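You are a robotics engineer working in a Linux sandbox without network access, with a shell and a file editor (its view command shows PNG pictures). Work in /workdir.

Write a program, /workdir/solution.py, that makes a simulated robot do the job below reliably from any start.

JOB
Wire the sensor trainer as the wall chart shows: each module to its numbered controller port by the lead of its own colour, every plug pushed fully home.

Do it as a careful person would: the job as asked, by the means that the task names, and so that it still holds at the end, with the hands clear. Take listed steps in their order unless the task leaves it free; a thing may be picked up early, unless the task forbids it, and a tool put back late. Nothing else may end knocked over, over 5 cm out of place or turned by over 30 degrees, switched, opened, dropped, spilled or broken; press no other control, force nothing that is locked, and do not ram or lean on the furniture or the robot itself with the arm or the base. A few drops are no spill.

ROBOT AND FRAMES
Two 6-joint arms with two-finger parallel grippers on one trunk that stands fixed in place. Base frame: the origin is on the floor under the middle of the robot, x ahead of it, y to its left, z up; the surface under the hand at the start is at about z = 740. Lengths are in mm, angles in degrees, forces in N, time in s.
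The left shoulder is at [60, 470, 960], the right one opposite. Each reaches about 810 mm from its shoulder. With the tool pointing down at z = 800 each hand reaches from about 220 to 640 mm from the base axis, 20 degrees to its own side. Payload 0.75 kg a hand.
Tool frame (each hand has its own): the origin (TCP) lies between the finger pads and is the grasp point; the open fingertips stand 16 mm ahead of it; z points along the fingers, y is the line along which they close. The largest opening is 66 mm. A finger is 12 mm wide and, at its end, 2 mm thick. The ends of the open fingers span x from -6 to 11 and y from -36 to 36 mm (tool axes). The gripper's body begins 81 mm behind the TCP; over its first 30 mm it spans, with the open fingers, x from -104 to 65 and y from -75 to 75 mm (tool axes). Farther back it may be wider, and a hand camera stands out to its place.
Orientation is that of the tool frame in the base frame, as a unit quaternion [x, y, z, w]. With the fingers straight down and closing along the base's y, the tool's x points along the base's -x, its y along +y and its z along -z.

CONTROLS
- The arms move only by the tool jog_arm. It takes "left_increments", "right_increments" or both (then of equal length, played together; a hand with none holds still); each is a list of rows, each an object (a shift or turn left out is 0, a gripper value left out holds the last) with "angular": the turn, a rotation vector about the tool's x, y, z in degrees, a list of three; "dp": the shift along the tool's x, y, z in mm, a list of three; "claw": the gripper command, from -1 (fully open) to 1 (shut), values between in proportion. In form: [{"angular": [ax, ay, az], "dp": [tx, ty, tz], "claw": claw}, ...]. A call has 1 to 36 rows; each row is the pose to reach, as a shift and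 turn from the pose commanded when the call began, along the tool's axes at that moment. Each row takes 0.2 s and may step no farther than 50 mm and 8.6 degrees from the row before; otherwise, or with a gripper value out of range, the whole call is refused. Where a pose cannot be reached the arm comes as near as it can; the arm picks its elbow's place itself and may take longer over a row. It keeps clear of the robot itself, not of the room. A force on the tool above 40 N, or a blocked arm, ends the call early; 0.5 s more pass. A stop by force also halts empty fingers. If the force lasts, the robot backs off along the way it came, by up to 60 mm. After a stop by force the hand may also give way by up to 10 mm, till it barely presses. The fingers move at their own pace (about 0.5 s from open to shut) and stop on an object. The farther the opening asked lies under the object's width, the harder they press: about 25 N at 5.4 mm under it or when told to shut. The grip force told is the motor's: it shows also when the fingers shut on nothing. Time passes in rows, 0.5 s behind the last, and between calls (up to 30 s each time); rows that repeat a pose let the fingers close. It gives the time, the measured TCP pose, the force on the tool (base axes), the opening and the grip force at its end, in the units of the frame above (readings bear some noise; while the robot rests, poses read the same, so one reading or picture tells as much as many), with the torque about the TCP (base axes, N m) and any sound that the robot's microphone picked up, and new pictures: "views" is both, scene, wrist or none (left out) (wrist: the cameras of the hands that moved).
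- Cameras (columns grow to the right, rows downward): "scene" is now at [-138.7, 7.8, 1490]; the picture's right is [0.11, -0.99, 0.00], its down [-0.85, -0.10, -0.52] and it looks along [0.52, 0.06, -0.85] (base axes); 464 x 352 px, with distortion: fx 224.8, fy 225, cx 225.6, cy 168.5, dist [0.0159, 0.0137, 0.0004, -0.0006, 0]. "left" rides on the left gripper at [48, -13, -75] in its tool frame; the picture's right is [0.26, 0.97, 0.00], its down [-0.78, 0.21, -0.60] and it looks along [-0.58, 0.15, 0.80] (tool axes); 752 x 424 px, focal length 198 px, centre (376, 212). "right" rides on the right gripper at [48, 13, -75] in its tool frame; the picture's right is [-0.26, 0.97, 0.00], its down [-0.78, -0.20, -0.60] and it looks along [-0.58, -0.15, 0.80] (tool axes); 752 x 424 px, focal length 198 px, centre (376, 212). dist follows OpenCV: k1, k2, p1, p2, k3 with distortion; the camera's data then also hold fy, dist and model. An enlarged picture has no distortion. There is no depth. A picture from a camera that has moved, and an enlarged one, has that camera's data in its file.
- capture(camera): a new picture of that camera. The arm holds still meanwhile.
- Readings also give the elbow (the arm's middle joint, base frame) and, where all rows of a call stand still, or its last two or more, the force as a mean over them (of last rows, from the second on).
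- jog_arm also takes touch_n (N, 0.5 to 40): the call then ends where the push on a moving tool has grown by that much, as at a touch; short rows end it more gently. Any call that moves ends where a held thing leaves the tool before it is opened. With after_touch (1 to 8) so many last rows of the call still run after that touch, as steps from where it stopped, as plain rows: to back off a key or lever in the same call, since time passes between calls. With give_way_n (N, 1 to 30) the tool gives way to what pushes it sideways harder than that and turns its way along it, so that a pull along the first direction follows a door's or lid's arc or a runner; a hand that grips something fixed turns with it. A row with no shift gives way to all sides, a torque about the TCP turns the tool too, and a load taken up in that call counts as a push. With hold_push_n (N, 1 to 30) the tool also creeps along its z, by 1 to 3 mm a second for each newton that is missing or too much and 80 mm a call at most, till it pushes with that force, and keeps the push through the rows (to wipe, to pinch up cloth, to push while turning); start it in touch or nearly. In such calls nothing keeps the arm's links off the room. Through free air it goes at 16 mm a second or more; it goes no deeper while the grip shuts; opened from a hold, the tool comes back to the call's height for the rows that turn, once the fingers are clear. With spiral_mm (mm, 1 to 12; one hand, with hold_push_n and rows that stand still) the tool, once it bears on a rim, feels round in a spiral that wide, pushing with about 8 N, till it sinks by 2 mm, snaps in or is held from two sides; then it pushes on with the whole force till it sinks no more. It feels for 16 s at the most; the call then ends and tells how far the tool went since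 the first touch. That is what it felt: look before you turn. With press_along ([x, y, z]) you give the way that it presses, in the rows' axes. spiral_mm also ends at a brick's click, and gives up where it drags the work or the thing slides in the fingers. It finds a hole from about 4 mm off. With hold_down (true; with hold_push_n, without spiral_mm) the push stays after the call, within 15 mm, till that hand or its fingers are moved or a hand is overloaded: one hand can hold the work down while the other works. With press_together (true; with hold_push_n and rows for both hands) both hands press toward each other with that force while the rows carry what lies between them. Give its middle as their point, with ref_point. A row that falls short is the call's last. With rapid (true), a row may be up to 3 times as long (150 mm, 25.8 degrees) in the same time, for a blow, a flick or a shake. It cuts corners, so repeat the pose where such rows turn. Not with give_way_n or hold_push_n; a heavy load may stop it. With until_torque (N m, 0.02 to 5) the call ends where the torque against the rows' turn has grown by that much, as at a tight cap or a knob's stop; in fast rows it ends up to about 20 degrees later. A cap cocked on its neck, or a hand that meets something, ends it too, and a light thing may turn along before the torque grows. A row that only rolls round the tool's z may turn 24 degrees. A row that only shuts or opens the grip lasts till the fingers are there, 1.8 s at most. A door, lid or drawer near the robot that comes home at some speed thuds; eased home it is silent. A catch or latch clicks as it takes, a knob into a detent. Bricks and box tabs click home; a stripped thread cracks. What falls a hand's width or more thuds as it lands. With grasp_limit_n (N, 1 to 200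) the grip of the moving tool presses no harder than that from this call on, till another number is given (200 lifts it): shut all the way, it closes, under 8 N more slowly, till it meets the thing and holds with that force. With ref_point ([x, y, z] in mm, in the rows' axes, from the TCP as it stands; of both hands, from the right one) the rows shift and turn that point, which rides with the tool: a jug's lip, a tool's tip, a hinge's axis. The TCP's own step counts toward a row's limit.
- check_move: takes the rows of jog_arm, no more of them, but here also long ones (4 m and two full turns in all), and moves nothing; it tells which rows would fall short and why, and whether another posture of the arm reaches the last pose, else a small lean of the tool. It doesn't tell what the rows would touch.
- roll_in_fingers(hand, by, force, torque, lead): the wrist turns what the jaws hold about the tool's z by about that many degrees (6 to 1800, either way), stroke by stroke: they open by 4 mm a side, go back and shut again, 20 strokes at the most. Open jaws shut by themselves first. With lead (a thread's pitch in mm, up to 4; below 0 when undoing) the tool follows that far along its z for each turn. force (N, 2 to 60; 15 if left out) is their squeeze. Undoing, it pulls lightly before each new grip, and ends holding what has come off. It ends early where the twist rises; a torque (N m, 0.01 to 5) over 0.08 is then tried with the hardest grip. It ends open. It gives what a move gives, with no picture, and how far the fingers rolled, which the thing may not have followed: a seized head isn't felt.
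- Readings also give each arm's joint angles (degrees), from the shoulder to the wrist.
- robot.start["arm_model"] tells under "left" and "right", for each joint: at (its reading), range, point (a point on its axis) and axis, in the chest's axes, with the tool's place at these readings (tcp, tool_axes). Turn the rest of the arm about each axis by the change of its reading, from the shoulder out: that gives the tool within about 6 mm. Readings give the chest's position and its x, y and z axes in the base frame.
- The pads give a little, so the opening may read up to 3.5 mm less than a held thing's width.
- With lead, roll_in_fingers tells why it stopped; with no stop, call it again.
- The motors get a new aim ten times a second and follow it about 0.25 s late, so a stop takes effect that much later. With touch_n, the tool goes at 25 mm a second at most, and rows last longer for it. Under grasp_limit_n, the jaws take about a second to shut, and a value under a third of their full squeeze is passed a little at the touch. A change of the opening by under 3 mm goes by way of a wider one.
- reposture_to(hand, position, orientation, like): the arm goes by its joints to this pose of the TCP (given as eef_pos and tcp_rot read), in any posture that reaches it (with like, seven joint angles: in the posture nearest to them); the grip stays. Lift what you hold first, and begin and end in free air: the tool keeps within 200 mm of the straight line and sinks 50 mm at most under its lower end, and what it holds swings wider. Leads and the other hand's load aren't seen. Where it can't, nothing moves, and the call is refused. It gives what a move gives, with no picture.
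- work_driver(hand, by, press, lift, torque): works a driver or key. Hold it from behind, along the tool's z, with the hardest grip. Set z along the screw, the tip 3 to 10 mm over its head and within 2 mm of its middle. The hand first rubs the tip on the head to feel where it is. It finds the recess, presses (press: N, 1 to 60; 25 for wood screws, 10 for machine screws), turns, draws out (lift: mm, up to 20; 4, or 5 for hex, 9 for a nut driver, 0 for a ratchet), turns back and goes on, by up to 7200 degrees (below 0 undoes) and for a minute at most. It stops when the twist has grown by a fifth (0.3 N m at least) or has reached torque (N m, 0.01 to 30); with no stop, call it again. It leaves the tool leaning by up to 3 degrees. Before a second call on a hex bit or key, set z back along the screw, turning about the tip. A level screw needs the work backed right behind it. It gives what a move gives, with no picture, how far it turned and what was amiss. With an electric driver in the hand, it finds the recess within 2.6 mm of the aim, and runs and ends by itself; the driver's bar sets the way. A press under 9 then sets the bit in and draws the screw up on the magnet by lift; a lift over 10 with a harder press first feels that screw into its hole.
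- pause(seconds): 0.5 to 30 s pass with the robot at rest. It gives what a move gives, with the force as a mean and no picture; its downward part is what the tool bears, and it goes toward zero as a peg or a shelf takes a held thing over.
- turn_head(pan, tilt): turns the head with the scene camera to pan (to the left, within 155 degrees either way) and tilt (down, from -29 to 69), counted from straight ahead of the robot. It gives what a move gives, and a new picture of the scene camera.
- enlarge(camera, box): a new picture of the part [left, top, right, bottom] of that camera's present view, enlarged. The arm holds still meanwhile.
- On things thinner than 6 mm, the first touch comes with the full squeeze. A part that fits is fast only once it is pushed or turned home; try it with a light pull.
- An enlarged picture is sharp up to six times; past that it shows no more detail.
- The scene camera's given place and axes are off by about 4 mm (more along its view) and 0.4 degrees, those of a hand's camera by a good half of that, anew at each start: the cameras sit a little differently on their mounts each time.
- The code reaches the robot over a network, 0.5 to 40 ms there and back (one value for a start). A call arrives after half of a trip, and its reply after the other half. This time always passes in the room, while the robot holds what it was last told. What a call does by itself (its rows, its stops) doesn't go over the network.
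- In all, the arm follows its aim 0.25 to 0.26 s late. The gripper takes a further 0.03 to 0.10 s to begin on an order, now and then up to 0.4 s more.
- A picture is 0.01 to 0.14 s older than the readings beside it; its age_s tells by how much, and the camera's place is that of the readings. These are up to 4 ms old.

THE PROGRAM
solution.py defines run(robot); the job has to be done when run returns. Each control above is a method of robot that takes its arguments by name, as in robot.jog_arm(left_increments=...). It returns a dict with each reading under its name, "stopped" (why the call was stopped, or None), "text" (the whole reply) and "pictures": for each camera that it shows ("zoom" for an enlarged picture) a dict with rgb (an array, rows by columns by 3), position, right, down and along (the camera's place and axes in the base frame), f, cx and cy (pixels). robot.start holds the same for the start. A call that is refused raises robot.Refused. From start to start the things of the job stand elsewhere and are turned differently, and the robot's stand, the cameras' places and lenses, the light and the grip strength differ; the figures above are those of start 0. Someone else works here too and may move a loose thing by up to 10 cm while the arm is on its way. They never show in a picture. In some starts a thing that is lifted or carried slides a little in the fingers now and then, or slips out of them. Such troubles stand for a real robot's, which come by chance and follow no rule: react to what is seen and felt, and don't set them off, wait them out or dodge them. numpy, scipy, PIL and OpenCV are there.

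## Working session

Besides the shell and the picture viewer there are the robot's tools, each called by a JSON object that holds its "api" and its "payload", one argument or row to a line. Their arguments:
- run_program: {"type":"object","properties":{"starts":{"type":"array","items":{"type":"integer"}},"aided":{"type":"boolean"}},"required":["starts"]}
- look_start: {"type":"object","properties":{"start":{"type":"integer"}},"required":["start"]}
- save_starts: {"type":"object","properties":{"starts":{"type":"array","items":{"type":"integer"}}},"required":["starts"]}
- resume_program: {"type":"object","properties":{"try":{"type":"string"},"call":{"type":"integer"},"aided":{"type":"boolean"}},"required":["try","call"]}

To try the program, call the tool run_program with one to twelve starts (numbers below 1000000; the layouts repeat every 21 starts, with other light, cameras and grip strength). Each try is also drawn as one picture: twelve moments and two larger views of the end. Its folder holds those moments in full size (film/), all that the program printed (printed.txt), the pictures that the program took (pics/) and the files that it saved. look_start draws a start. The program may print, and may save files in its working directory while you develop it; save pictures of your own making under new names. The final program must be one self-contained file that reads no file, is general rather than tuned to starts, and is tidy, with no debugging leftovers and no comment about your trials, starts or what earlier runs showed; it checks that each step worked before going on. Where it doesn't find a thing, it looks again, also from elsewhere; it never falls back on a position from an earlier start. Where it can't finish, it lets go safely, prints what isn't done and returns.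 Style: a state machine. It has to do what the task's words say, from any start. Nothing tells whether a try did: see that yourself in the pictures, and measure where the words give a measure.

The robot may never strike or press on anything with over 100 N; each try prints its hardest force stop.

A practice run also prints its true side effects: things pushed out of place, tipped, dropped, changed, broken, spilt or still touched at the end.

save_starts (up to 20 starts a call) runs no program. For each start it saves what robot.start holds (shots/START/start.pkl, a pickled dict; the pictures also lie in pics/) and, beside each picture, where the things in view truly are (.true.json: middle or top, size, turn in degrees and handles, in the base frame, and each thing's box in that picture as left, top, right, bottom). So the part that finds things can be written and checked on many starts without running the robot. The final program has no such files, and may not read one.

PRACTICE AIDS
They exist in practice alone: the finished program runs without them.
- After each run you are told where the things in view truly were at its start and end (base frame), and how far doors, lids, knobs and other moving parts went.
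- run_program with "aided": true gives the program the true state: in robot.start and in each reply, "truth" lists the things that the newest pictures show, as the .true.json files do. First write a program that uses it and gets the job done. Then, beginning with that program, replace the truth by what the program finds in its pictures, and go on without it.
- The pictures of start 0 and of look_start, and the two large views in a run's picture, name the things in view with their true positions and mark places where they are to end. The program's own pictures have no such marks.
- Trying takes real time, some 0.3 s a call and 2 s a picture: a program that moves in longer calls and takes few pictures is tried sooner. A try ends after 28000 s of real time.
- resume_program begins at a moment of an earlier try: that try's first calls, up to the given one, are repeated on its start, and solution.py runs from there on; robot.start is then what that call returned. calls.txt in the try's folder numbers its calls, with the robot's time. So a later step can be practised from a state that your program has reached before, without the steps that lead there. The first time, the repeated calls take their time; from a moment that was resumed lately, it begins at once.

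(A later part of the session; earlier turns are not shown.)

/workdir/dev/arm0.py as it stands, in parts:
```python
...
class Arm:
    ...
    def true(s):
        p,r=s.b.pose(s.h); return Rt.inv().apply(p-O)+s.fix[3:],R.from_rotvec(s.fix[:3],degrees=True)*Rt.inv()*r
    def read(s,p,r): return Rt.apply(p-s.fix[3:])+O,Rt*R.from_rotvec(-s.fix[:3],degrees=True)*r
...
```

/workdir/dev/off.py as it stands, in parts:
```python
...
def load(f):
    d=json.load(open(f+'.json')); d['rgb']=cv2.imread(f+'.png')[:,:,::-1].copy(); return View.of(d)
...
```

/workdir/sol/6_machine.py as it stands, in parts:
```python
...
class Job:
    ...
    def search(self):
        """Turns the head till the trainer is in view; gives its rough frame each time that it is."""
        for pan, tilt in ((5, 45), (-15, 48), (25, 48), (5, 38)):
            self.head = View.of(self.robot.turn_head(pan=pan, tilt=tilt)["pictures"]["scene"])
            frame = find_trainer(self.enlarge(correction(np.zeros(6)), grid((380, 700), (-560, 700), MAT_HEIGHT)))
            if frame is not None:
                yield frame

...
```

```bash
cd /workdir; ls shots/0 shots/0/pics; python3 -c "
import json,glob
for f in glob.glob('shots/0/pics/*scene*.true.json'):
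    d=json.load(open(f))
    for t in (d if isinstance(d,list) else d.get('things',d)): print(str(t)[:300])
" | head -50
```

```text
shots/0:
pics
start.pkl

shots/0/pics:
000_left.json
000_left.png
000_left.true.json
000_right.json
000_right.png
000_right.true.json
000_scene.json
000_scene.png
000_scene.true.json
{'name': 'red patch lead', 'centre': [352.0, 161.0, 754.0], 'corners': [[451.0, 137.0, 758.0], [450.0, 189.0, 758.0], [273.0, 176.0, 754.0], [269.0, 140.0, 754.0]], 'top_z': 758.0, 'box': [194, 137, 213, 177]}
{'name': 'red plug', 'centre': [473.0, 189.0, 758.0], 'size': [12.0, 12.0, 50.0], 'yaw': -89.0, 'tilt': 90, 'foot_top_z': [752.0, 764.0], 'box': [199, 128, 203, 137]}
{'name': 'red plug', 'centre': [474.0, 137.0, 758.0], 'size': [12.0, 12.0, 50.0], 'yaw': -89.0, 'tilt': 90, 'foot_top_z': [752.0, 764.0], 'box': [212, 129, 215, 138]}
{'name': 'yellow patch lead', 'centre': [350.0, 279.0, 754.0], 'corners': [[449.0, 255.0, 758.0], [448.0, 307.0, 758.0], [268.0, 296.0, 754.0], [270.0, 260.0, 754.0]], 'top_z': 758.0, 'box': [163, 135, 185, 174]}
{'name': 'yellow plug', 'centre': [471.0, 307.0, 758.0], 'size': [12.0, 12.0, 50.0], 'yaw': -89.0, 'tilt': 90, 'foot_top_z': [752.0, 764.0]}
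{'name': 'yellow plug', 'centre': [472.0, 255.0, 758.0], 'size': [12.0, 12.0, 50.0], 'yaw': -89.0, 'tilt': 90, 'foot_top_z': [752.0, 764.0]}
{'name': 'blue patch lead', 'centre': [355.0, 43.0, 754.0], 'corners': [[453.0, 19.0, 758.0], [452.0, 71.0, 758.0], [276.0, 63.0, 754.0], [278.0, 22.0, 754.0]], 'top_z': 758.0, 'box': [223, 140, 241, 179]}
{'name': 'blue plug', 'centre': [475.0, 71.0, 758.0], 'size': [12.0, 12.0, 50.0], 'yaw': -89.0, 'tilt': 90, 'foot_top_z': [752.0, 764.0], 'box': [227, 130, 231, 140]}
{'name': 'blue plug', 'centre': [476.0, 19.0, 758.0], 'size': [12.0, 12.0, 50.0], 'yaw': -89.0, 'tilt': 90, 'foot_top_z': [752.0, 764.0]}
{'name': 'green patch lead', 'centre': [356.0, -75.0, 754.0], 'corners': [[455.0, -99.0, 758.0], [454.0, -47.0, 758.0], [278.0, -61.0, 754.0], [278.0, -99.0, 754.0]], 'top_z': 758.0, 'box': [254, 141, 270, 183]}
{'name': 'green plug', 'centre': [477.0, -47.0, 758.0], 'size': [12.0, 12.0, 50.0], 'yaw': -89.0, 'tilt': 90, 'foot_top_z': [752.0, 764.0], 'box': [255, 132, 259, 141]}
{'name': 'green plug', 'centre': [478.0, -99.0, 758.0], 'size': [12.0, 12.0, 50.0], 'yaw': -89.0, 'tilt': 90, 'foot_top_z': [752.0, 764.0], 'box': [268, 133, 271, 143]}
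{'name': 'white patch lead', 'centre': [360.0, -311.0, 754.0], 'corners': [[459.0, -335.0, 758.0], [458.0, -283.0, 758.0], [282.0, -297.0, 754.0], [282.0, -335.0, 754.0]], 'top_z': 758.0, 'box': [314, 146, 335, 188]}
{'name': 'white plug', 'centre': [481.0, -283.0, 758.0], 'size': [12.0, 12.0, 50.0], 'yaw': -89.0, 'tilt': 90, 'foot_top_z': [752.0, 764.0], 'box': [312, 136, 316, 146]}
{'name': 'white plug', 'centre': [482.0, -335.0, 758.0], 'size': [12.0, 12.0, 50.0], 'yaw': -89.0, 'tilt': 90, 'foot_top_z': [752.0, 764.0], 'box': [325, 137, 329, 147]}
{'name': 'orange patch lead', 'centre': [358.0, -193.0, 754.0], 'corners': [[457.0, -217.0, 758.0], [456.0, -165.0, 758.0], [276.0, -176.0, 754.0], [278.0, -212.0, 754.0]], 'top_z': 758.0, 'box': [285, 144, 301, 185]}
```

View /workdir/runs/017_start115/film.png

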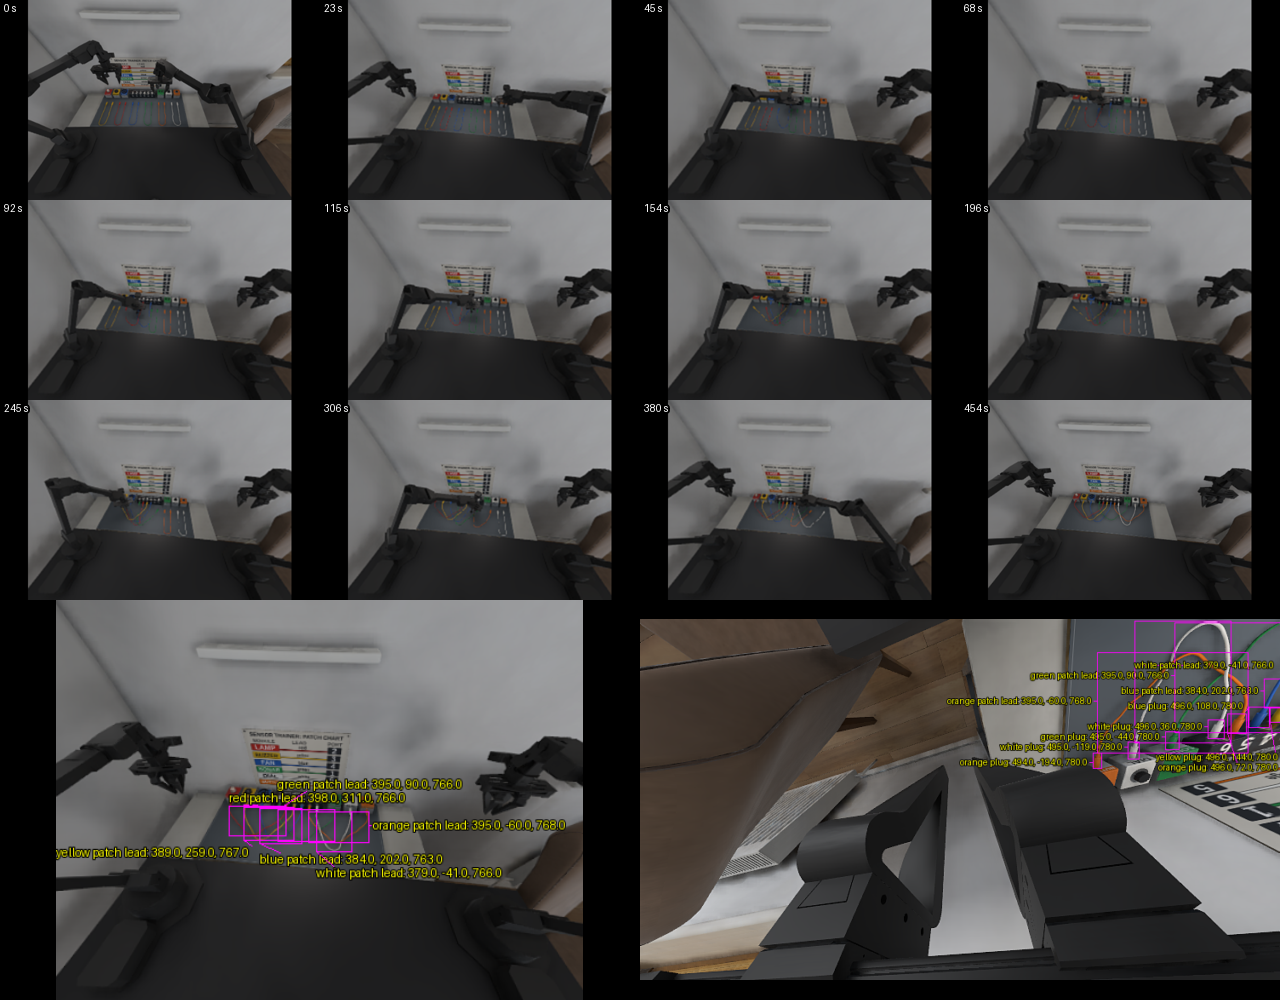

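```bash
cd /workdir; cat > dev/g9.py <<'E'
import sys,re,numpy as np
R={}
for d in sys.argv[1:]:
    L=open(d+'/printed.txt').read().split('\n'); P=[]; tot=np.zeros(2)
    for i,l in enumerate(L):
        m=re.match(r"  task.*y=(-?\d+), w",l)
        if m: y=int(m[1]); P=[]
        if ' press ' in l: side=l.split()[2]; F=re.search(r'F \[([^\]]*)\]',l)[1].split()
        if l.startswith('   push'): P.append((int(l.split()[1]),float(l.split('[')[1].split()[0]),float(F[0])))
        if ' SURVEY ' in l and P and 'locate' in L[i+2]:
            s=[float(L[i+k].split('[')[1].strip(']').split()[3]) for k in (1,2)]
            tot+=s
            seat=re.search(r'seat %d \w+ (\S+)'%y,' '.join(L[i:i+6]))
            R.setdefault((y,side[0]),[]).append('%s/%.1f(%.0f)>%.1f|%s'%(P[-1][0],P[0][1],-P[0][2],-(s[0]+s[1])/2-(s[0]-s[1])/360*y,seat[1] if seat else ''))
    print(d,tot.round(1))
for k in sorted(R): print(k,' '.join(R[k]))
E
python3 dev/g9.py runs/017_*; sed -n 1,40p sol/1_geometry.py
```

```text
runs/017_start106 [-2.7 -4.6]
runs/017_start107 [-9.  -5.4]
runs/017_start108 [-2.9 -7.3]
runs/017_start109 [-2.5 -5.6]
runs/017_start110 [-0.9 -0.9]
runs/017_start111 [-0.8 -1.5]
runs/017_start112 [-2.1 -4.4]
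runs/017_start114 [-11.1  -8.9]
runs/017_start115 [-3.5 -1.6]
runs/017_start118 [-2.2 -4.4]
runs/017_start121 [-16.9 -16.2]
runs/017_start124 [ -6.9 -13.1]
(-320, 'r') 20/13.2(21)>0.0|14.0 20/13.8(22)>0.1|14.2 12/15.5(20)>1.5|14.0 16/14.0(24)>0.1|14.1 20/13.4(22)>-0.0|13.9 12/14.6(22)>0.1|14.2 12/14.3(21)>0.7|14.1 12/16.1(19)>3.6|14.3 12/14.6(20)>0.0|14.0 20/13.0(22)>-0.0|14.2 16/13.9(22)>10.0|14.2 16/13.3(21)>5.9|14.2
(-245, 'r') 16/13.8(24)>-0.0|14.2 16/13.9(24)>-0.1|14.4 16/13.6(25)>6.3|14.4 16/13.2(20)>3.8|14.1 20/13.4(23)>0.0|14.3 12/14.9(22)>0.1|14.3 16/13.4(24)>3.4|14.6 12/14.8(23)>1.7|14.1 12/14.2(24)>0.0|13.7 16/13.8(22)>1.7|14.7 12/14.0(23)>2.4|14.4 16/13.2(20)>4.3|14.3
(-170, 'l') 12/14.6(24)>0.1|13.5 12/15.0(24)>0.1|14.1 12/15.1(22)>0.1|13.9 12/15.1(22)>-0.0|14.3
(-170, 'r') 16/13.3(19)>2.0|14.2 12/14.5(26)>0.1|14.0 12/14.6(21)>0.1|14.0 20/13.1(25)>0.4|14.1 12/14.1(26)>0.0|13.8 12/14.6(25)>0.1|14.1 12/14.6(23)>0.0|14.1 12/14.2(22)>0.1|14.2
(-90, 'r') 16/14.0(24)>0.4|15.3 20/13.3(20)>0.3|15.1 12/14.2(24)>0.1|14.8 16/12.8(20)>0.8|15.1 20/12.9(21)>-0.0|15.1 16/13.9(26)>0.8|15.4 16/13.1(24)>0.4|15.2 16/13.9(26)>0.6|15.1 16/13.4(24)>0.1|15.5 16/13.3(25)>2.1|15.0 16/11.8(26)>1.0|15.3 20/11.7(25)>3.1|14.6
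(-54, 'l') 12/14.9(24)>0.1|13.4 12/15.7(16)>0.0|14.1 12/15.1(20)>-0.0|14.0
(-54, 'r') 20/13.5(24)>1.6|14.2 16/13.5(18)>1.0|13.9 16/13.2(20)>0.1|14.1 16/13.9(22)>0.6|14.3 16/14.0(23)>0.2|13.8 20/13.8(24)>0.1|13.9 16/14.0(24)>0.1|14.2 16/13.5(24)>0.1|14.1 20/13.9(23)>0.1|13.8
(-18, 'l') 12/14.3(23)>0.1|14.1 12/14.1(22)>0.0|13.7 12/14.7(24)>0.1|13.8 12/15.0(19)>0.0|14.1 12/14.8(21)>0.0|14.1 12/14.7(22)>0.0|13.9 12/15.1(22)>0.1|13.7 12/14.4(18)>0.0|13.8 12/16.0(16)>0.0|14.0 12/14.1(24)>0.0|13.6 12/15.5(20)>-0.0|14.2 12/14.8(25)>0.0|14.1
(18, 'l') 12/14.5(20)>0.0|14.0 12/14.1(14)>0.0|14.0 12/14.1(20)>0.1|13.5 12/14.4(24)>0.1|13.6 12/15.4(20)>0.0|13.9 12/14.6(24)>0.1|14.0 12/15.2(24)>0.0|13.9 12/14.8(25)>0.0|13.6 12/23.0(1)>0.0|6.9 12/16.0(22)>0.0|13.6 12/15.4(18)>-0.0|14.2 12/15.0(23)>-0.0|14.1 12/15.3(23)>0.1|13.9
(54, 'l') 12/15.2(23)>0.0|14.2 20/12.0(23)>3.2|14.0 12/14.5(22)>-0.0|14.2 12/14.8(18)>0.1|14.1 12/15.3(23)>0.0|14.2 12/14.6(24)>0.0|14.2 12/15.2(23)>0.0|14.1 12/14.1(21)>0.0|13.2 12/16.1(17)>0.0|14.0 12/15.2(23)>0.0|14.2 12/15.2(22)>0.0|14.1 12/14.0(15)>0.0|12.9
(90, 'l') 12/15.4(22)>0.0|14.1 12/14.9(25)>0.0|14.0 12/14.8(26)>0.0|14.1 12/15.0(21)>0.0|13.8 12/14.9(20)>0.0|13.8 12/14.7(24)>-0.0|14.2 12/15.4(22)>0.0|14.2 12/14.4(19)>0.0|13.6 12/15.7(19)>0.0|14.1 16/12.7(18)>0.0|14.1 12/15.3(18)>0.1|14.2 12/15.8(17)>0.0|14.0
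(170, 'l') 12/15.0(20)>0.1|14.3 12/24.4(-2)>0.2|6.0 16/14.1(21)>-0.0|14.0 12/14.1(21)>0.0|13.4 12/15.1(20)>-0.0|14.0 12/15.2(22)>0.0|14.0 12/15.2(23)>0.0|14.3 12/15.1(21)>0.0|14.1 16/12.0(23)>2.6|13.5 12/15.0(22)>0.0|13.4 12/16.1(20)>0.1|14.3 12/15.3(20)>0.1|13.7 12/15.5(20)>0.0|13.9
(245, 'l') 12/15.0(21)>-0.0|14.0 12/15.3(20)>0.1|14.1 12/14.9(22)>0.1|14.0 12/14.6(16)>0.0|13.3 12/15.5(21)>0.1|13.3 12/15.3(22)>0.1|14.4 12/15.1(18)>-0.0|14.3 16/13.1(25)>5.5|13.9 20/14.2(20)>3.7|12.4 12/14.7(18)>0.1|13.3 20/12.7(23)>13.4|8.6 12/14.6(22)>0.2|13.4 12/16.0(16)>0.2|14.0
(320, 'l') 12/15.2(19)>0.3|13.9 16/13.4(22)>5.1|13.8 12/14.6(19)>-0.0|13.8 12/15.1(19)>0.1|13.9 12/14.2(22)>0.2|13.9 12/14.5(20)>0.1|14.2 12/14.6(18)>0.1|14.3 12/15.1(19)>1.6|13.9 12/15.4(21)>0.0|13.7 12/14.3(19)>0.0|14.4 12/14.2(19)>0.3|12.9 12/15.1(14)>1.6|13.5
"""Wires the sensor trainer as its wall chart shows.

The head camera finds the trainer, reads the chart and finds the loose plugs. For each plug a hand
then finds its own place from the lettering of the socket wall, picks the plug up, measures how it
lies in the fingers, leads the pin into the socket and pushes till it snaps.

Lengths are in mm, angles in degrees, forces in N. Unless said otherwise, places are in the trainer's
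frame: its origin is on the mat in the middle of the socket wall, X runs into the sockets, Y to the
left and Z up.
"""
import itertools
from dataclasses import dataclass
from enum import Enum

import cv2
import numpy as np
from scipy import ndimage
from scipy.optimize import least_squares, linear_sum_assignment
from scipy.spatial.transform import Rotation

# The trainer.
MAT_HEIGHT = 752.0
MODULE_Y = (320, 245, 170, -170, -245, -320)
PORT_Y = (90, 54, 18, -18, -54, -90)
SOCKET_Z, TOP_Z, WALL_X = 28.0, 56.0, 75.0
HUES = {"red": 0, "orange": 24, "yellow": 48, "green": 138, "blue": 218}
COLOURS = (*HUES, "white")

# A plug, as (place along its axis from the middle of its body, radius).
PLUG_PARTS = {
    "body": ((13, 5.55), (12.55, 6), (-12.55, 6), (-13, 5.55)),
    "boot": ((-13, 4.0), (-23, 2.7)),
    "cable": ((-23, 2.2), (-34, 2.6)),
}
PLUG_RADIUS, PLUG_TIP, PIN_LENGTH = 6.0, 27.0, 14.0

INWARD, LEFTWARD, UP = np.eye(3)
ORIGIN = np.zeros(3)
```

```bash
cd /workdir; sed -n 40,200p sol/1_geometry.py; cat sol/2_survey.py
```

```text
# ---------------------------------------------------------------- geometry

def turn(vector):
    return Rotation.from_rotvec(vector, degrees=True)


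def turn_between(start, end):
    return (end * start.inv()).as_rotvec(degrees=True)


def grid(x, y, z):
    """All points with these coordinates; of the three, one is a number and two are ranges."""
    return np.stack(np.meshgrid(x, y, z, indexing="ij"), -1).squeeze().astype(float)


@dataclass
class Pose:
    pos: np.ndarray
    rot: Rotation

    def __mul__(self, other):
        return Pose(self.apply(other.pos), self.rot * other.rot)

    def apply(self, points):
        return np.asarray(points, float) @ self.rot.as_matrix().T + self.pos

    def inv(self):
        return Pose(-self.rot.inv().apply(self.pos), self.rot.inv())

    def shifted(self, shift):
        return Pose(self.pos + shift, self.rot)

    @property
    def axis(self):
        return self.rot.apply(INWARD)


def correction(values, pivot=ORIGIN):
    """The motion given by six values: a turn about the pivot, then a shift."""
    rot = turn(values[:3])
    return Pose(pivot - rot.as_matrix() @ pivot + values[3:], rot)


@dataclass
class View:
    """A picture without distortion, with its camera's place and axes."""
    rgb: np.ndarray
    pos: np.ndarray
    axes: np.ndarray
    focal: float
    centre: np.ndarray

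    @classmethod
    def of(cls, picture):
        axes = Rotation.from_matrix([picture["right"], picture["down"], picture["along"]]).as_matrix()
        return cls(np.asarray(picture["rgb"], np.float32), np.array(picture["position"], float), axes,
                   picture["f"], np.array([picture["cx"], picture["cy"]]) - 0.5)

    def moved(self, motion):
        return View(self.rgb, motion.apply(self.pos), motion.rot.apply(self.axes), self.focal, self.centre)

    def project(self, points):
        local = (np.asarray(points, float) - self.pos) @ self.axes.T
        return local[..., :2] / np.maximum(local[..., 2:], 1.0) * self.focal + self.centre

    def scale(self, points):
        """Pixels per mm at these points."""
        return self.focal / np.maximum((np.asarray(points) - self.pos) @ self.axes[2], 1.0)

    def on_wall(self, pixels):
        """Where the rays of these pixels meet the socket wall."""
        rays = (pixels - self.centre) / self.focal @ self.axes[:2] + self.axes[2]
        return self.pos - rays * (self.pos[0] / rays[..., :1])

    def sample(self, points):
        return pick(self.rgb, self.project(points))

    def box(self, points):
        """The box around these points, to ask for an enlargement."""
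        pixels = self.project(np.reshape(points, (-1, 3)))
        size = np.array(self.rgb.shape[1::-1])
        low = np.clip(pixels.min(0), 0, size - 24)
        return [int(v) for v in np.r_[low, np.clip(pixels.max(0) + 1, low + 24, size)]]


# ---------------------------------------------------------------- picture helpers

def pick(image, pixels):
    """The image's values at a two-dimensional array of pixels."""
    pixels = pixels.astype(np.float32)
    return cv2.remap(image, pixels[..., 0], pixels[..., 1], cv2.INTER_LINEAR, borderMode=cv2.BORDER_REPLICATE)


def blur(image, sigma):
    return cv2.GaussianBlur(image, (0, 0), sigma)


def ramp(values, low, high):
    return np.clip((values - low) / (high - low), 0, 1)


def vertex(before, middle, after):
    """The offset of a parabola's top from the middle one of three samples."""
    return 0.5 * (before - after) / np.minimum(before - 2 * middle + after, -1e-6)


def peaks(score, spacing, least, count):
    """Row and column, to a fraction, of the best local maxima."""
    top = (score == ndimage.maximum_filter(score, spacing)) & (score > least)
    found = sorted(np.argwhere(top[1:-1, 1:-1]) + 1, key=lambda at: -score[tuple(at)])[:count]
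    return [np.array([r + vertex(*score[r - 1:r + 2, c]), c + vertex(*score[r, c - 1:c + 2])]) for r, c in found]


def falling_edges(image, pixels, normals, reach):
    """Along each normal, the point within reach where the image falls most steeply, and that slope."""
    steps = np.linspace(-reach, reach, int(4 * reach) | 1)
    step = steps[1] - steps[0]
    slope = -np.gradient(pick(image, pixels[:, None] + normals[:, None] * steps[:, None]), axis=1) / step
    best = np.argmax(slope * (1 - 0.5 * (steps / reach) ** 2), 1).clip(1, len(steps) - 2)
    before, middle, after = (slope[np.arange(len(best)), best + k] for k in (-1, 0, 1))
    offset = steps[best] + step * vertex(before, middle, after).clip(-1, 1)
    return pixels + normals * offset[:, None], middle * (middle >= np.maximum(before, after))


def colour_maps(rgb):
    """For each colour, how surely each pixel has it. White is what is grey and brighter than its surround."""
    hue, saturation, value = cv2.split(cv2.cvtColor(rgb + np.float32(1), cv2.COLOR_RGB2HSV))
    apart = np.array([np.abs((hue - h + 180) % 360 - 180) for h in HUES.values()])
    vivid = ramp(saturation, 0.3, 0.45) * ramp(value, 20, 40) * (apart.min(0) < 35)
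    surround = cv2.medianBlur(value.clip(1, 255).astype(np.uint8), 41)
    pale = ramp(value / surround, 1.15, 1.35) * ramp(saturation, 0.33, 0.22)
    amounts = {name: vivid * (apart.argmin(0) == k) * saturation * value for k, name in enumerate(HUES)}
    amounts["white"] = pale * (value - surround)
    return {name: ramp(amount / (ndimage.maximum_filter(amount, 9) + 5), 0.35, 0.55).astype(np.float32)
            for name, amount in amounts.items()}


def name_colours(patches):
    """Gives six patches the six colours, one each; the patch without any is the white one."""
    shares = [[maps[name].mean() for name in HUES] + [0.03] for maps in map(colour_maps, patches)]
    rows, columns = linear_sum_assignment(shares, maximize=True)
    if np.array(shares)[rows, columns].min() < 0.03:
        return None
    return [COLOURS[k] for k in columns]


# ---------------------------------------------------------------- the trainer and its chart

def find_trainer(view):
    """The trainer's frame in the base frame, to a few mm, from the row of coloured module tops."""
    xs, ys = np.arange(280, 800, 2.5), np.arange(-700, 800, 2.5)
    rgb = view.sample(grid(xs, ys, MAT_HEIGHT + TOP_Z))
    chroma = blur(np.ptp(rgb, axis=2) / (rgb.max(2) + 20), 1)
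    window = grid(np.arange(-90, 111, 2.5), np.arange(-380, 381, 2.5), 0)
    best = (0.5, None)
    for yaw in np.arange(-15, 15.1, 1):
        rot = turn(yaw * UP)
        x, y, _ = np.moveaxis(window @ rot.as_matrix(), -1, 0)
        tops = (np.abs(x - 23) < 36) & (np.abs(y[..., None] - MODULE_Y).min(-1) < 30)
        score = cv2.matchTemplate(chroma, blur(tops.astype(np.float32), 1), cv2.TM_CCOEFF_NORMED)
        for at in peaks(score, 9, best[0], 1):
            place = np.r_[(xs[0], ys[0]) + 2.5 * at - window[0, 0, :2], MAT_HEIGHT]
            best = (score.max(), Pose(place, rot))
    return best[1]


def find_hole(view, near, reach):
    """The middle of an empty socket within reach of a point of the socket wall, or None."""
    per_mm = 5
    span = np.arange(-reach - 5, reach + 5.1, 1 / per_mm)
    points = near + grid(0, span, span)
    bright = blur(view.sample(points).max(2), 0.4 * per_mm)
    angles = np.radians(np.arange(0, 360, 30))
    ring = np.sort([ndimage.shift(bright, 4.2 * per_mm * np.array([np.cos(a), np.sin(a)]), order=1)
                    for a in angles], axis=0)
    core = blur(bright, 0.7 * per_mm)
    for row, column in np.round(peaks((ring[2] - core) / (ring[-3] + 10), 4 * per_mm, 0.2, 1)).astype(int):
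        inside = np.linalg.norm(points - points[row, column], axis=2) < 3.2
        weight = np.clip(0.7 * ring[2, row, column] + 0.3 * core[row, column] - bright, 0, None) * inside
        return np.tensordot(weight, points, 2) / weight.sum()
    return None


def fit_to_holes(views):
    """The motion that lays the sockets in these views of the head camera on their known places, or None."""
    sockets = grid(0, MODULE_Y + PORT_Y, SOCKET_Z)
    seen = []
    for socket in sockets:
        view = view_of(views, socket)
        hole = find_hole(view, socket, 10)
        if hole is not None:
            seen.append((view, view.project(hole), socket))
    if len(seen) < 8:
        return None

    def misfit(values):
        motion = correction(values, np.zeros(3))
        errors = [(view.moved(motion).on_wall(pixel) - socket)[1:] for view, pixel, socket in seen]
        return np.r_[np.ravel(errors) / 0.15, values / (0.4, 0.4, 3, 15, 15, 6)]

    fit = least_squares(misfit, np.zeros(6), loss="soft_l1")
    print('holes', len(seen), fit.x, np.abs(fit.fun[:-6]).max() * .15)  # DBG
    return correction(fit.x, np.zeros(3)) if np.median(np.abs(fit.fun)) < 3 else None


def view_of(views, point):
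    """The view that has this point nearest to its middle."""
    return min(views, key=lambda view: np.abs(view.project(point)[0] - view.rgb.shape[1] / 2))


def glyph(bright):
    """The largest bright shape of a patch, scaled to a fixed size."""
    labels, _ = ndimage.label(bright > (np.median(bright) + bright.max()) / 2)
    shape = labels == np.argmax(np.bincount(labels.ravel())[1:]) + 1
    cut = cv2.resize(bright[ndimage.find_objects(shape.astype(int))[0]], (20, 28), interpolation=cv2.INTER_AREA)
    return blur(cut, 1).ravel()


def read_chart(chart_view, views):
    """For each colour the Y of its port: the chart's numbers are matched with those on the controller."""
    rgb = chart_view.sample(grid(WALL_X, np.arange(350, -350, -0.5), np.arange(420, 60, -0.5))).swapaxes(0, 1)
    bright = np.ascontiguousarray(rgb.max(2))
    dark = ndimage.grey_opening(bright, (1, 50)) < 0.5 * np.median(bright)
    labels, _ = ndimage.label(ndimage.binary_opening(dark, np.ones((42, 60))))
    fields = [(rows, columns) for rows, columns in ndimage.find_objects(labels)
              if rows.stop - rows.start < 80 and 80 < columns.stop - columns.start < 135]
    if len(fields) != len(PORT_Y):
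        return None
    colours = name_colours([np.ascontiguousarray(rgb[rows, :columns.start]) for rows, columns in fields])
    asked = [glyph(bright[field][3:-3, 15:-15]) for field in fields]
    printed = []
    for y in PORT_Y:
        patch = grid(np.arange(34, 1.5, -0.5), np.arange(y + 16, y - 16, -0.5), TOP_Z)
        printed.append(glyph(view_of(views, patch[0, 0]).sample(patch).max(2)))
    likeness = np.corrcoef(asked, printed)[:len(fields), len(fields):]
    rows, ports = linear_sum_assignment(likeness, maximize=True)
    print('chart', colours, ports + 1, likeness[rows, ports], np.sort(likeness, 1)[:, -2])  # DBG
    if colours is None or likeness[rows, ports].min() < 0.6:
        return None
    return {colour: PORT_Y[port] for colour, port in zip(colours, ports)}


def read_modules(views):
    """For each colour the Y of its module."""
    tops = [grid(np.arange(3, 55), np.arange(y - 26, y + 26), TOP_Z) for y in MODULE_Y]
    colours = name_colours([view_of(views, top[0, 26]).sample(top) for top in tops])
    return colours and dict(zip(colours, MODULE_Y))
```

```bash
cd /workdir; cat sol/3_plugs.py sol/4_wall.py; cat dev/off.py
```

```text
# ---------------------------------------------------------------- plugs

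def lying(x, y, yaw):
    return Pose(np.array([x, y, PLUG_RADIUS]), turn(yaw * UP))


def yaw_of(pose):
    return np.degrees(np.arctan2(pose.axis[1], pose.axis[0]))


def find_plugs(view, xs, ys):
    """The plugs that lie on the mat within these ranges, as (colour, pose), the clearest first."""
    xs, ys = np.arange(xs[0] - 45, xs[1] + 45), np.arange(ys[0] - 45, ys[1] + 45)
    maps = colour_maps(view.sample(grid(xs, ys, PLUG_RADIUS)))
    stencil = ((grid(np.arange(-12, 13, 3), (-4.5, -3, 0, 3, 4.5), 0), 1.0),
               (grid(np.arange(-12, 13, 3), (-12, -10, 10, 12), 0), -1.0),
               (grid(np.arange(21, 34, 3), (-3, -1, 1, 3), 0), -0.4),
               (grid(np.arange(-36, -15, 3), (-1, 1), 0), 0.3))
    points = np.concatenate([part.reshape(-1, 3) for part, _ in stencil])
    weights = np.concatenate([np.full(part.size // 3, 3 * weight / part.size) for part, weight in stencil])
    yaws, shifts = np.arange(-180, 180, 6), grid(np.arange(-9, 10, 1.5), np.arange(-9, 10, 1.5), 0).reshape(-1, 3)
    turned = np.array([turn(yaw * UP).apply(points) for yaw in yaws])
    trials = (turned[:, None] + shifts[:, None]).reshape(-1, len(points), 3)[..., :2]
    found = []
    for colour, share in maps.items():
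        share = blur(share, 0.8)
        for at in peaks(blur(share[44:-44, 44:-44], 3.5), 15, 0.62, 8):
            score = pick(share, (trials + at + 44)[..., ::-1]) @ weights
            good = np.maximum(score - score.max() + 0.04, 0).reshape(len(yaws), -1)
            place = at + 44 + (xs[0], ys[0]) + good.sum(0) @ shifts[:, :2] / good.sum()
            yaw = np.angle(good.sum(1) @ np.exp(1j * np.radians(yaws)), deg=True)
            found.append((score.max(), colour, lying(*place, yaw)))
    plugs = []
    for score, colour, pose in sorted(found, key=lambda entry: -entry[0]):
        if score > 0.75 and all(np.linalg.norm(pose.pos - other.pos) > 20 or colour != name for name, other in plugs):
            plugs.append((colour, pose))
            SCORES.append(round(float(score), 2))  # DBG
    return plugs


SCORES = []  # DBG
def plug_outline(view, pose):
    """Points, in the plug's own frame, on the outline that it shows, and their outward normals in the picture."""
    angles = np.radians(np.arange(0, 360, 30))
    hulls = {}
    for name, profile in PLUG_PARTS.items():
        corners = np.array([(x, r * np.cos(a), r * np.sin(a)) for x, r in profile for a in angles])
        pixels = view.project(pose.apply(corners)).astype(np.float32)
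        order = cv2.convexHull(pixels, returnPoints=False)[:, 0]
        hulls[name] = corners[order], pixels[order]
    per_mm = view.scale(pose.pos)
    points, normals = [], []
    for name in ("body", "boot"):
        corners, pixels = hulls[name]
        sides = np.roll(pixels, -1, 0) - pixels
        lengths = np.linalg.norm(sides, axis=1) + 1e-9
        run = np.r_[0, np.cumsum(lengths)]
        for along in np.arange(0, run[-1], 0.8 * per_mm):
            k = min(np.searchsorted(run, along, "right"), len(sides)) - 1
            share = (along - run[k]) / lengths[k]
            pixel = pixels[k] + share * sides[k]
            if all(cv2.pointPolygonTest(hull, (float(pixel[0]), float(pixel[1])), True) < -0.4 * per_mm
                   for other, (_, hull) in hulls.items() if other != name):
                normal = sides[k, ::-1] * (1, -1) / lengths[k]
                normals.append(normal * np.sign((pixel - pixels.mean(0)) @ normal))
                points.append(corners[k] + share * (corners[(k + 1) % len(sides)] - corners[k]))
    return np.array(points), np.array(normals)


TINTS = {"red": (1, -0.6, -0.4), "yellow": (0.4, 0.6, -1), "blue": (-0.8, -0.2, 1),
         "green": (-0.6, 1, -0.4), "orange": (1, -0.1, -0.9), "white": (0.5, 0.3, 0)}


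def fit_plug(view, colour, guess, spread):
    """Lays a plug's outline on the picture, near the guess.

    The spread tells how far it may be off: in pitch and yaw, then along, sideways and upward.
    Returns the pose and the share of the outline that meets an edge.
    """
    image = blur(view.rgb @ np.float32(TINTS[colour]), 1.0)
    per_mm = view.scale(guess.pos)
    grain = max(0.3, 0.5 / per_mm)

    def posed(values):
        return guess * correction(np.r_[0, values[1:]]) * correction(np.r_[values[0], np.zeros(5)])

    def refine(values, reaches):
        for reach in reaches:
            points, normals = plug_outline(view, posed(values))
            edges, slope = falling_edges(image, view.project(posed(values).apply(points)), normals,
                                         max(reach * per_mm, 2))
            sharp = slope > max(1.0, 0.15 * np.percentile(slope, 75))
            spin = values[0]

            def misses(trial):
                return ((view.project(posed(trial).apply(points)) - edges) * normals).sum(1)[sharp] / per_mm

            values = least_squares(
                lambda trial: np.r_[misses(trial) / max(0.12 * reach, grain / 4), (trial[0] - spin) / 2, trial[1:] / spread],
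                values, loss="cauchy", max_nfev=30).x
        return np.maximum(1 - (misses(values) / grain) ** 2, 0).sum() / len(sharp), values

    _, rough = refine(np.zeros(6), (4, 3, 1.5))
    share, values = max((refine(np.r_[spin, rough[1:]], (1, 0.6)) for spin in (0, 10, 20)), key=lambda entry: entry[0])
    return posed(np.r_[0, values[1:]]), share


# ---------------------------------------------------------------- finding a camera's place

class Wall:
    """The lettering and the sockets of the socket wall, kept as landmarks."""
    PER_MM = 2

    def __init__(self, views):
        fields = [(y + side, 45.5, 10, 8) for y in MODULE_Y for side in (-17, 0, 17)]
        fields += [(y, SOCKET_Z, 7, 7) for y in MODULE_Y]
        fields += [(y, z, 10, 8) for y in PORT_Y for z in (SOCKET_Z, 45)]
        self.marks = []
        for y, z, width, height in fields:
            middle = np.array([0, y, z], float)
            self.marks.append((middle, width, height, self.patch(view_of(views, middle), middle, width, height)))

    def patch(self, view, middle, width, height):
        ys, zs = (np.arange(-half, half + 0.01, 1 / self.PER_MM) for half in (width, height))
        return blur(view.sample(middle + grid(0, ys, zs)), 0.6 * self.PER_MM)

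    def sightings(self, view, reach, count):
        """The marks that look as if they were within reach of their places, and their pixels."""
        marks, pixels = [], []
        for middle, width, height, pattern in self.marks:
            if not 0.6 < view.scale(middle) < 5 or abs(middle[1] - view.pos[1]) > 2 * np.hypot(*view.pos[::2]):
                continue
            around = self.patch(view, middle, width + reach, height + reach)
            score = cv2.matchTemplate(around, pattern, cv2.TM_CCOEFF_NORMED)
            for at in peaks(score, 4 * self.PER_MM, 0.62 if count > 1 else 0.75, count):
                pixel = view.project(middle + np.r_[0, at / self.PER_MM - reach])
                if (pixel > 8).all() and (pixel < np.array(view.rgb.shape[1::-1]) - 8).all():
                    marks.append(middle)
                    pixels.append(pixel)
        return np.reshape(marks, (-1, 3)), np.reshape(pixels, (-1, 2))

    def locate(self, view, pivot, spread):
        """The correction that the view's place needs, with the marks that agree on it and their pixels; or None."""
        def misses(values, marks, pixels):
            return (view.moved(correction(values, pivot)).on_wall(pixels) - marks)[:, 1:]

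        def solve(values, marks, pixels, noise):
            return least_squares(lambda trial: np.r_[misses(trial, marks, pixels).ravel() / noise, trial / spread],
                                 values, loss="soft_l1").x

        values = np.zeros(6)
        marks, pixels = self.sightings(view, int(3 * spread[4] + 4), 3)
        errors = misses(values, marks, pixels)
        slopes = np.stack([misses(0.01 * step, marks, pixels) - errors for step in np.diag(spread)], -1) / 0.01
        agreed = largest_agreement(marks, errors, slopes)
        marks, pixels = marks[agreed], pixels[agreed]
        for noise, reach in ((1.0, 5), (0.4, 3), (0.25, 0)):
            if len(marks) < 3:
                return None
            values = solve(values, marks, pixels, noise)
            if reach:
                marks, pixels = self.sightings(view.moved(correction(values, pivot)), reach, 1)
        close = np.linalg.norm(misses(values, marks, pixels), axis=1) < 1
        print('   locate', len(agreed), len(close), close.sum(), values)  # DBG
        return (values, marks[close], pixels[close]) if close.sum() >= 4 else None


def largest_agreement(marks, errors, slopes):
    """Of sightings with these errors, which change by these slopes, the most that one correction explains."""
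    best = (0, [])
    for pair in itertools.combinations(range(len(marks)), 2):
        chosen = list(pair)
        if abs(marks[pair[0], 1] - marks[pair[1], 1]) < 15:
            continue
        for tolerance in (4, 2.5):
            system = slopes[chosen].reshape(-1, 6)
            values = -np.linalg.solve(system.T @ system + np.eye(6), system.T @ errors[chosen].ravel())
            left = np.linalg.norm(errors + slopes @ values, axis=1)
            chosen = np.flatnonzero(left < tolerance)
        merit = (8 - left[chosen] ** 2).sum() - values @ values
        if merit > best[0]:
            best = (merit, chosen)
    return best[1]


# The outline of the left hand's open fingers as its camera sees them, in the tool frame.
FINGER_EDGES = np.array([
    [(9.2, 35.9, 14), (13.2, 44.9, -6)], [(6, 32.9, 16), (-1, 33.1, 16)], [(-1.5, 33, 13), (-6.7, 33, -12)],
    [(9, -35.9, 14), (12.9, -44.9, -6)], [(6, -31.9, 16), (-1, -32.1, 16)], [(-4, -33, 13), (-6.1, -33, -12)]])


def fit_mount(view, mirror):
    """How far a hand's camera truly sits from its given place, from its open fingers; and how sure that is."""
    ends = FINGER_EDGES * (1, mirror, 1)
    points = np.concatenate([np.linspace(*edge, 12) for edge in ends])
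    along = np.repeat(view.project(ends[:, 1]) - view.project(ends[:, 0]), 12, 0)
    normals = along[:, ::-1] * (1, -1) / np.linalg.norm(along, axis=1)[:, None]
    inside = view.project(np.outer(np.sign(points[:, 1]), (0, 36, 0)) + (4, 0, 2))
    normals *= np.sign(((view.project(points) - inside) * normals).sum(1))[:, None]
    bright = np.log(blur(view.rgb.max(2), 0.8) + 10)
    shifts = grid(np.arange(-9, 9.1, 0.75), np.arange(-9, 9.1, 0.75), np.arange(-14, 15, 2)).reshape(-1, 3) @ view.axes
    pixels = view.project(points - shifts[:, None])
    contrast = np.minimum(pick(bright, pixels + 2 * normals) - pick(bright, pixels - 2 * normals), 0.5)
    shift = shifts[contrast.sum(1).argmax()]
    for reach in (4, 2):
        edges, slope = falling_edges(-blur(view.rgb.max(2), 0.6), view.project(points - shift), normals, reach)
        fit = least_squares(lambda trial: ((view.project(points - trial) - edges) * normals).sum(1) * (slope > 3),
                            shift, loss="cauchy", f_scale=0.3)
        shift = fit.x
    return shift, np.mean((slope > 3) & (np.abs(fit.fun) < 0.7))


import sys,json,pickle,glob,time
for f in sorted(glob.glob('/workdir/sol/[1-9]*.py')): exec(compile(open(f).read(),f,'exec'))
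np.set_printoptions(precision=2,suppress=True,linewidth=170)
def load(f):
    d=json.load(open(f+'.json')); d['rgb']=cv2.imread(f+'.png')[:,:,::-1].copy(); return View.of(d)
def show(ims,cols=1,name='m'):
    ims=[np.clip(i if i.ndim==3 else np.dstack([i]*3),0,255).astype(np.uint8)[:,:,::-1] for i in ims]
    H=max(i.shape[0] for i in ims)+2; W=max(i.shape[1] for i in ims)+2; rows=-(-len(ims)//cols)
    m=np.zeros((rows*H,cols*W,3),np.uint8)
    for k,i in enumerate(ims): m[k//cols*H:k//cols*H+i.shape[0],k%cols*W:k%cols*W+i.shape[1]]=i
    cv2.imwrite(f'/workdir/tmp/{name}.png',m)
```

```bash
cd /workdir; cp -r sol sol_017; sed -n 1,62p runs/017_start115/printed.txt | cut -c1-260; grep -h "^mount" runs/017_*/printed.txt | paste - - 
```

```text
0 STUDY 0
mount [ 0.21 -2.95  0.14]
mount [ 1.95 -0.41 -3.54]
holes 12 [-0.12 -0.01  0.2  -0.65 -1.16  0.01] 0.11432801779039892
chart ['red', 'yellow', 'blue', 'green', 'white', 'orange'] [2 3 4 1 6 5] [0.99 0.95 0.99 0.98 0.98 0.94] [0.58 0.63 0.05 0.34 0.74 0.64]
10 CALIBRATE 5.2
   11 move left [-66.91  58.84 114.1 ] err [-1.91 -1.16 -0.9 ] [ 0.16  0.21 -0.  ] F [-5.7  5.2  1.4] gap 66.0
   locate 13 15 15 [-4.87  0.65  4.07 -6.48  2.48  2.1 ]
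   learn left cost 6 slop [ 0.01 -0.   -0.    0.01  0.01 -0.  ] jump [-6.51  2.43  2.13] [-0.63 -0.78  0.53  3.46 -2.05  2.3  -5.29  6.92 -0.64  0.12 -0.02 -0.04  0.28  0.46 -0.1 ]
   13 move left [ -67.38 -160.05  113.7 ] err [-2.38 -0.05 -1.3 ] [-0.03  0.19  0.02] F [-6.2 11.8  0. ] gap 66.0
   locate 26 29 29 [-1.71 -1.1   0.08  3.25 -2.76  8.87]
   learn left cost 68 slop [ 0.55 -0.1  -0.12 -0.08 -0.1   0.  ] jump [ 3.27 -2.69  8.86] [ -0.41  -4.87   2.55   2.87  -1.39   2.55  -1.05   2.14 -23.74   0.25   0.29  -0.02   0.21   0.52   1.31]
   15 move left [-65.25 300.88 114.35] err [-0.25  0.88 -0.65] [0.18 0.14 0.37] F [ 6.1 -1.2 -1.9] gap 66.0
   locate 14 13 13 [-0.01  0.88  0.18  5.47  3.78  8.15]
   learn left cost 59 slop [ 0.2   0.    0.   -0.42  0.52 -0.81] jump [4.42 3.22 6.38] [ -0.2   -3.29   2.12   2.63  -2.93   3.14  -3.8    1.54 -10.99  -0.17   0.84  -0.07  -1.24   6.68   2.1 ]
   18 move right [ -68.   -200.77  114.9 ] err [-3.   -0.77 -0.1 ] [-0.    0.44  0.2 ] F [-4.3 -6.9 -0.8] gap 66.0
   locate 17 17 17 [ 1.34  1.56 -3.27 -2.06 -1.82  1.39]
   learn right cost 3 slop [ 0.  0.  0. -0.  0. -0.] jump [-2.04 -1.82  1.41] [-0.44 -0.21 -0.1   1.86  0.78  1.96  0.03  0.27  1.02  0.01  0.02  0.03 -0.02  0.02 -0.06]
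   20 move right [-66.41 -97.8  114.83] err [-1.41  2.2  -0.17] [ 0.11 -0.08  0.32] F [ -7.3 -12.5  -1. ] gap 66.0
   locate 21 21 21 [-0.18 -0.51 -0.15  0.76  1.14 -1.12]
   learn right cost 8 slop [ 0.06 -0.02 -0.01  0.04  0.07  0.06] jump [ 0.94  1.06 -0.91] [-0.32  0.17  0.88  1.31 -0.51  2.73  0.63  0.91  8.02  0.03  0.03  0.05 -0.28  0.18 -0.53]
   22 move right [ -62.63 -300.19  116.67] err [ 2.37 -0.19  1.67] [ 0.24 -0.02 -0.45] F [ 5.6  6.5 -1.6] gap 66.0
   locate 14 14 14 [-0.04 -0.29 -0.21  3.13  3.62 -1.06]
   learn right cost 46 slop [-0.06 -0.04  0.1  -0.26  1.62  0.47] jump [ 2.82  1.75 -0.74] [-0.19  0.18 -0.4   1.47  0.86  2.35 -0.85  2.02  2.17 -0.1  -0.05  0.15 -1.94 -1.6   0.82]
24 SURVEY 25.0
   locate 20 20 20 [ 0.05 -0.02  0.01 -0.05  0.11  0.44]
   locate 22 22 22 [ 0.01 -0.01 -0.06 -0.03  0.05  0.1 ]
  plugs [('yellow', -70, 321, 0, 1.27), ('yellow', -70, 269, 0, 1.26), ('red', -70, 203, 0, 1.25), ('blue', -70, 85, 0, 1.24), ('red', -70, 151, 0, 1.24), ('blue', -70, 33, 0, 1.23), ('orange', -70, -203, 0, 1.23), ('orange', -70, -151, 0, 1.23), ('green', -70

26 CHOOSE 25.0
  task Socket(colour='blue', name='port 4', y=-18, wired=False, half_in=None, tries=1) [-69.76  33.14   6.  ] left 22 effort 0.0
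26 APPROACH 25.0 blue port 4
   27 move left [-88.69  33.11  63.1 ] err [-0.6  -0.04 -0.03] [0.11 0.35 0.19] F [ 1.3 -0.6  2.9] gap 18.3
   locate 7 6 6 [ 1.01  0.29  0.36 -0.34  0.55 -1.73]
   learn left cost 53 slop [-0.6   0.24  0.17  0.54  0.42  1.28] jump [ 0.16  0.56 -0.41] [ -0.28  -3.37   2.17   2.98  -2.8    2.83  -2.33   2.87 -10.28  -0.44   0.75  -0.03  -0.04   5.16   2.89]
   plug 0.83 [-69.16  32.58   8.27] [ 1.   -0.    0.02] moved [ 0.59 -0.56  2.27]
29 GRASP 28.9 blue port 4
   30 settle left [-73.89  29.04  24.02] err [-0.14 -3.55  4.72] [-0.23 -0.18 -0.22] F [-6.   6.6  8.6] gap 17.8 [-0.3   0.41  0.38 -0.43 -0.44  0.43]
   plug 0.81 [-69.06  31.49   9.49] [ 1.   -0.    0.03] moved [ 0.1  -1.09  1.21]
   heel off [-0.6  -2.21  2.86]
   32 settle left [-72.86  30.13  23.78] err [ 0.45 -3.19  5.07] [-0.3  -0.59 -0.33] F [-7.8  6.5 11.8] gap 17.8 [-0.3   0.52  0.1   0.37 -0.08 -0.22]
   plug 0.81 [-69.09  30.64   9.46] [ 1.   -0.    0.01] moved [-0.03 -0.86 -0.03]
   heel off [ 0.64 -1.04  2.52]
   35 move left [-71.73  28.57  52.85] err [ 0.57 -0.32  0.99] [-0.14 -0.06  0.31] F [-0.7  0.  -4.4] gap 10.8
   held 0.65 [ 1.06  0.8  13.68] tilt 22.8 yaw -0.1 tip [-23.82   0.74  24.16]
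36 CARRY 35.4 blue port 4
   seating 0.0 0
   37 settle left [-45.73 -19.14  41.75] err [-0.4  -0.41  0.73] [-0.28 -0.01 -0.21] F [-4.7  4.6  1.3] gap 10.8 [ 0.02  0.22 -0.26 -0.18  0.36  0.22]
   locate 11 10 10 [ 0.69  0.05  0.13 -1.53  1.6  -5.58]
   learn left cost 151 slop [-0.52  0.31  0.09  2.04  0.96  3.  ] jump [-0.85  0.58 -1.74] [-0.29 -2.88  2.03  2.98 -2.9   2.88  0.09  4.81 -9.   -0.42  0.44 -0.04  2.45  3.63  0.93]
38 AIM 37.8 blue port 4
   held 0.65 [ 1.16  0.84 13.58] tilt 22.8 yaw -0.0 tip [-23.73   0.84  24.04]
   hole [ 0.   -1.41  4.69] tip [-15.7    0.42  -1.49]
39 ENTER 37.8 blue port 4
   40 settle left [-38.09 -20.85  50.98] err [0.34 0.41 0.68] [ 0.15 -0.01  0.12] F [-4.7  4.6  1.5] gap 10.8 [ 0.01  0.    0.14  0.07 -0.29 -0.05]
   creep -7 [ 0.45  0.24 -0.07] across 0.25
   creep -4.5 [ 0.03 -1.25 -0.58] across 1.37
   creep -2 [-0.85 -0.26  0.04] across 0.44
   mouth [0.01 0.91 0.51] across 1.03 [-5.9  6.5  2.2]
   45 press left [-26.64 -20.3   45.94] err [ 2.57 -0.55  0.4 ] [-0.05 -0.48 -0.61] F [-8.3  2.2 -2.6] gap 10.8
   entered [ 4.68 -0.49  0.55]
45 PUSH 45.5 blue port 4
mount [-2.5   4.21 -1.08]	mount [ 0.84 -2.33  3.81]
mount [0.35 2.57 0.37]	mount [-1.03  1.13  4.44]
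mount [1.34 1.14 0.82]	mount [-1.63 -2.5   1.8 ]
mount [ 0.81 -0.03  2.98]	mount [ 0.1  -2.62  4.59]
mount [-3.28  2.87  2.55]	mount [-1.23 -3.52  2.82]
mount [ 4.03  0.37 -2.37]	mount [0.12 2.34 3.49]
mount [-1.12 -0.27  0.13]	mount [ 1.74 -1.77  1.85]
mount [-0.58 -0.01 -4.37]	mount [-2.5  -5.4   5.58]
mount [ 0.21 -2.95  0.14]	mount [ 1.95 -0.41 -3.54]
mount [ 1.04  1.29 -4.55]	mount [-1.02 -0.91  3.19]
mount [ 1.05 -2.62 -0.89]	mount [-2.46  0.71  3.08]
mount [-0.83 -0.63  1.68]	mount [ 4.29  0.46 -2.65]
```

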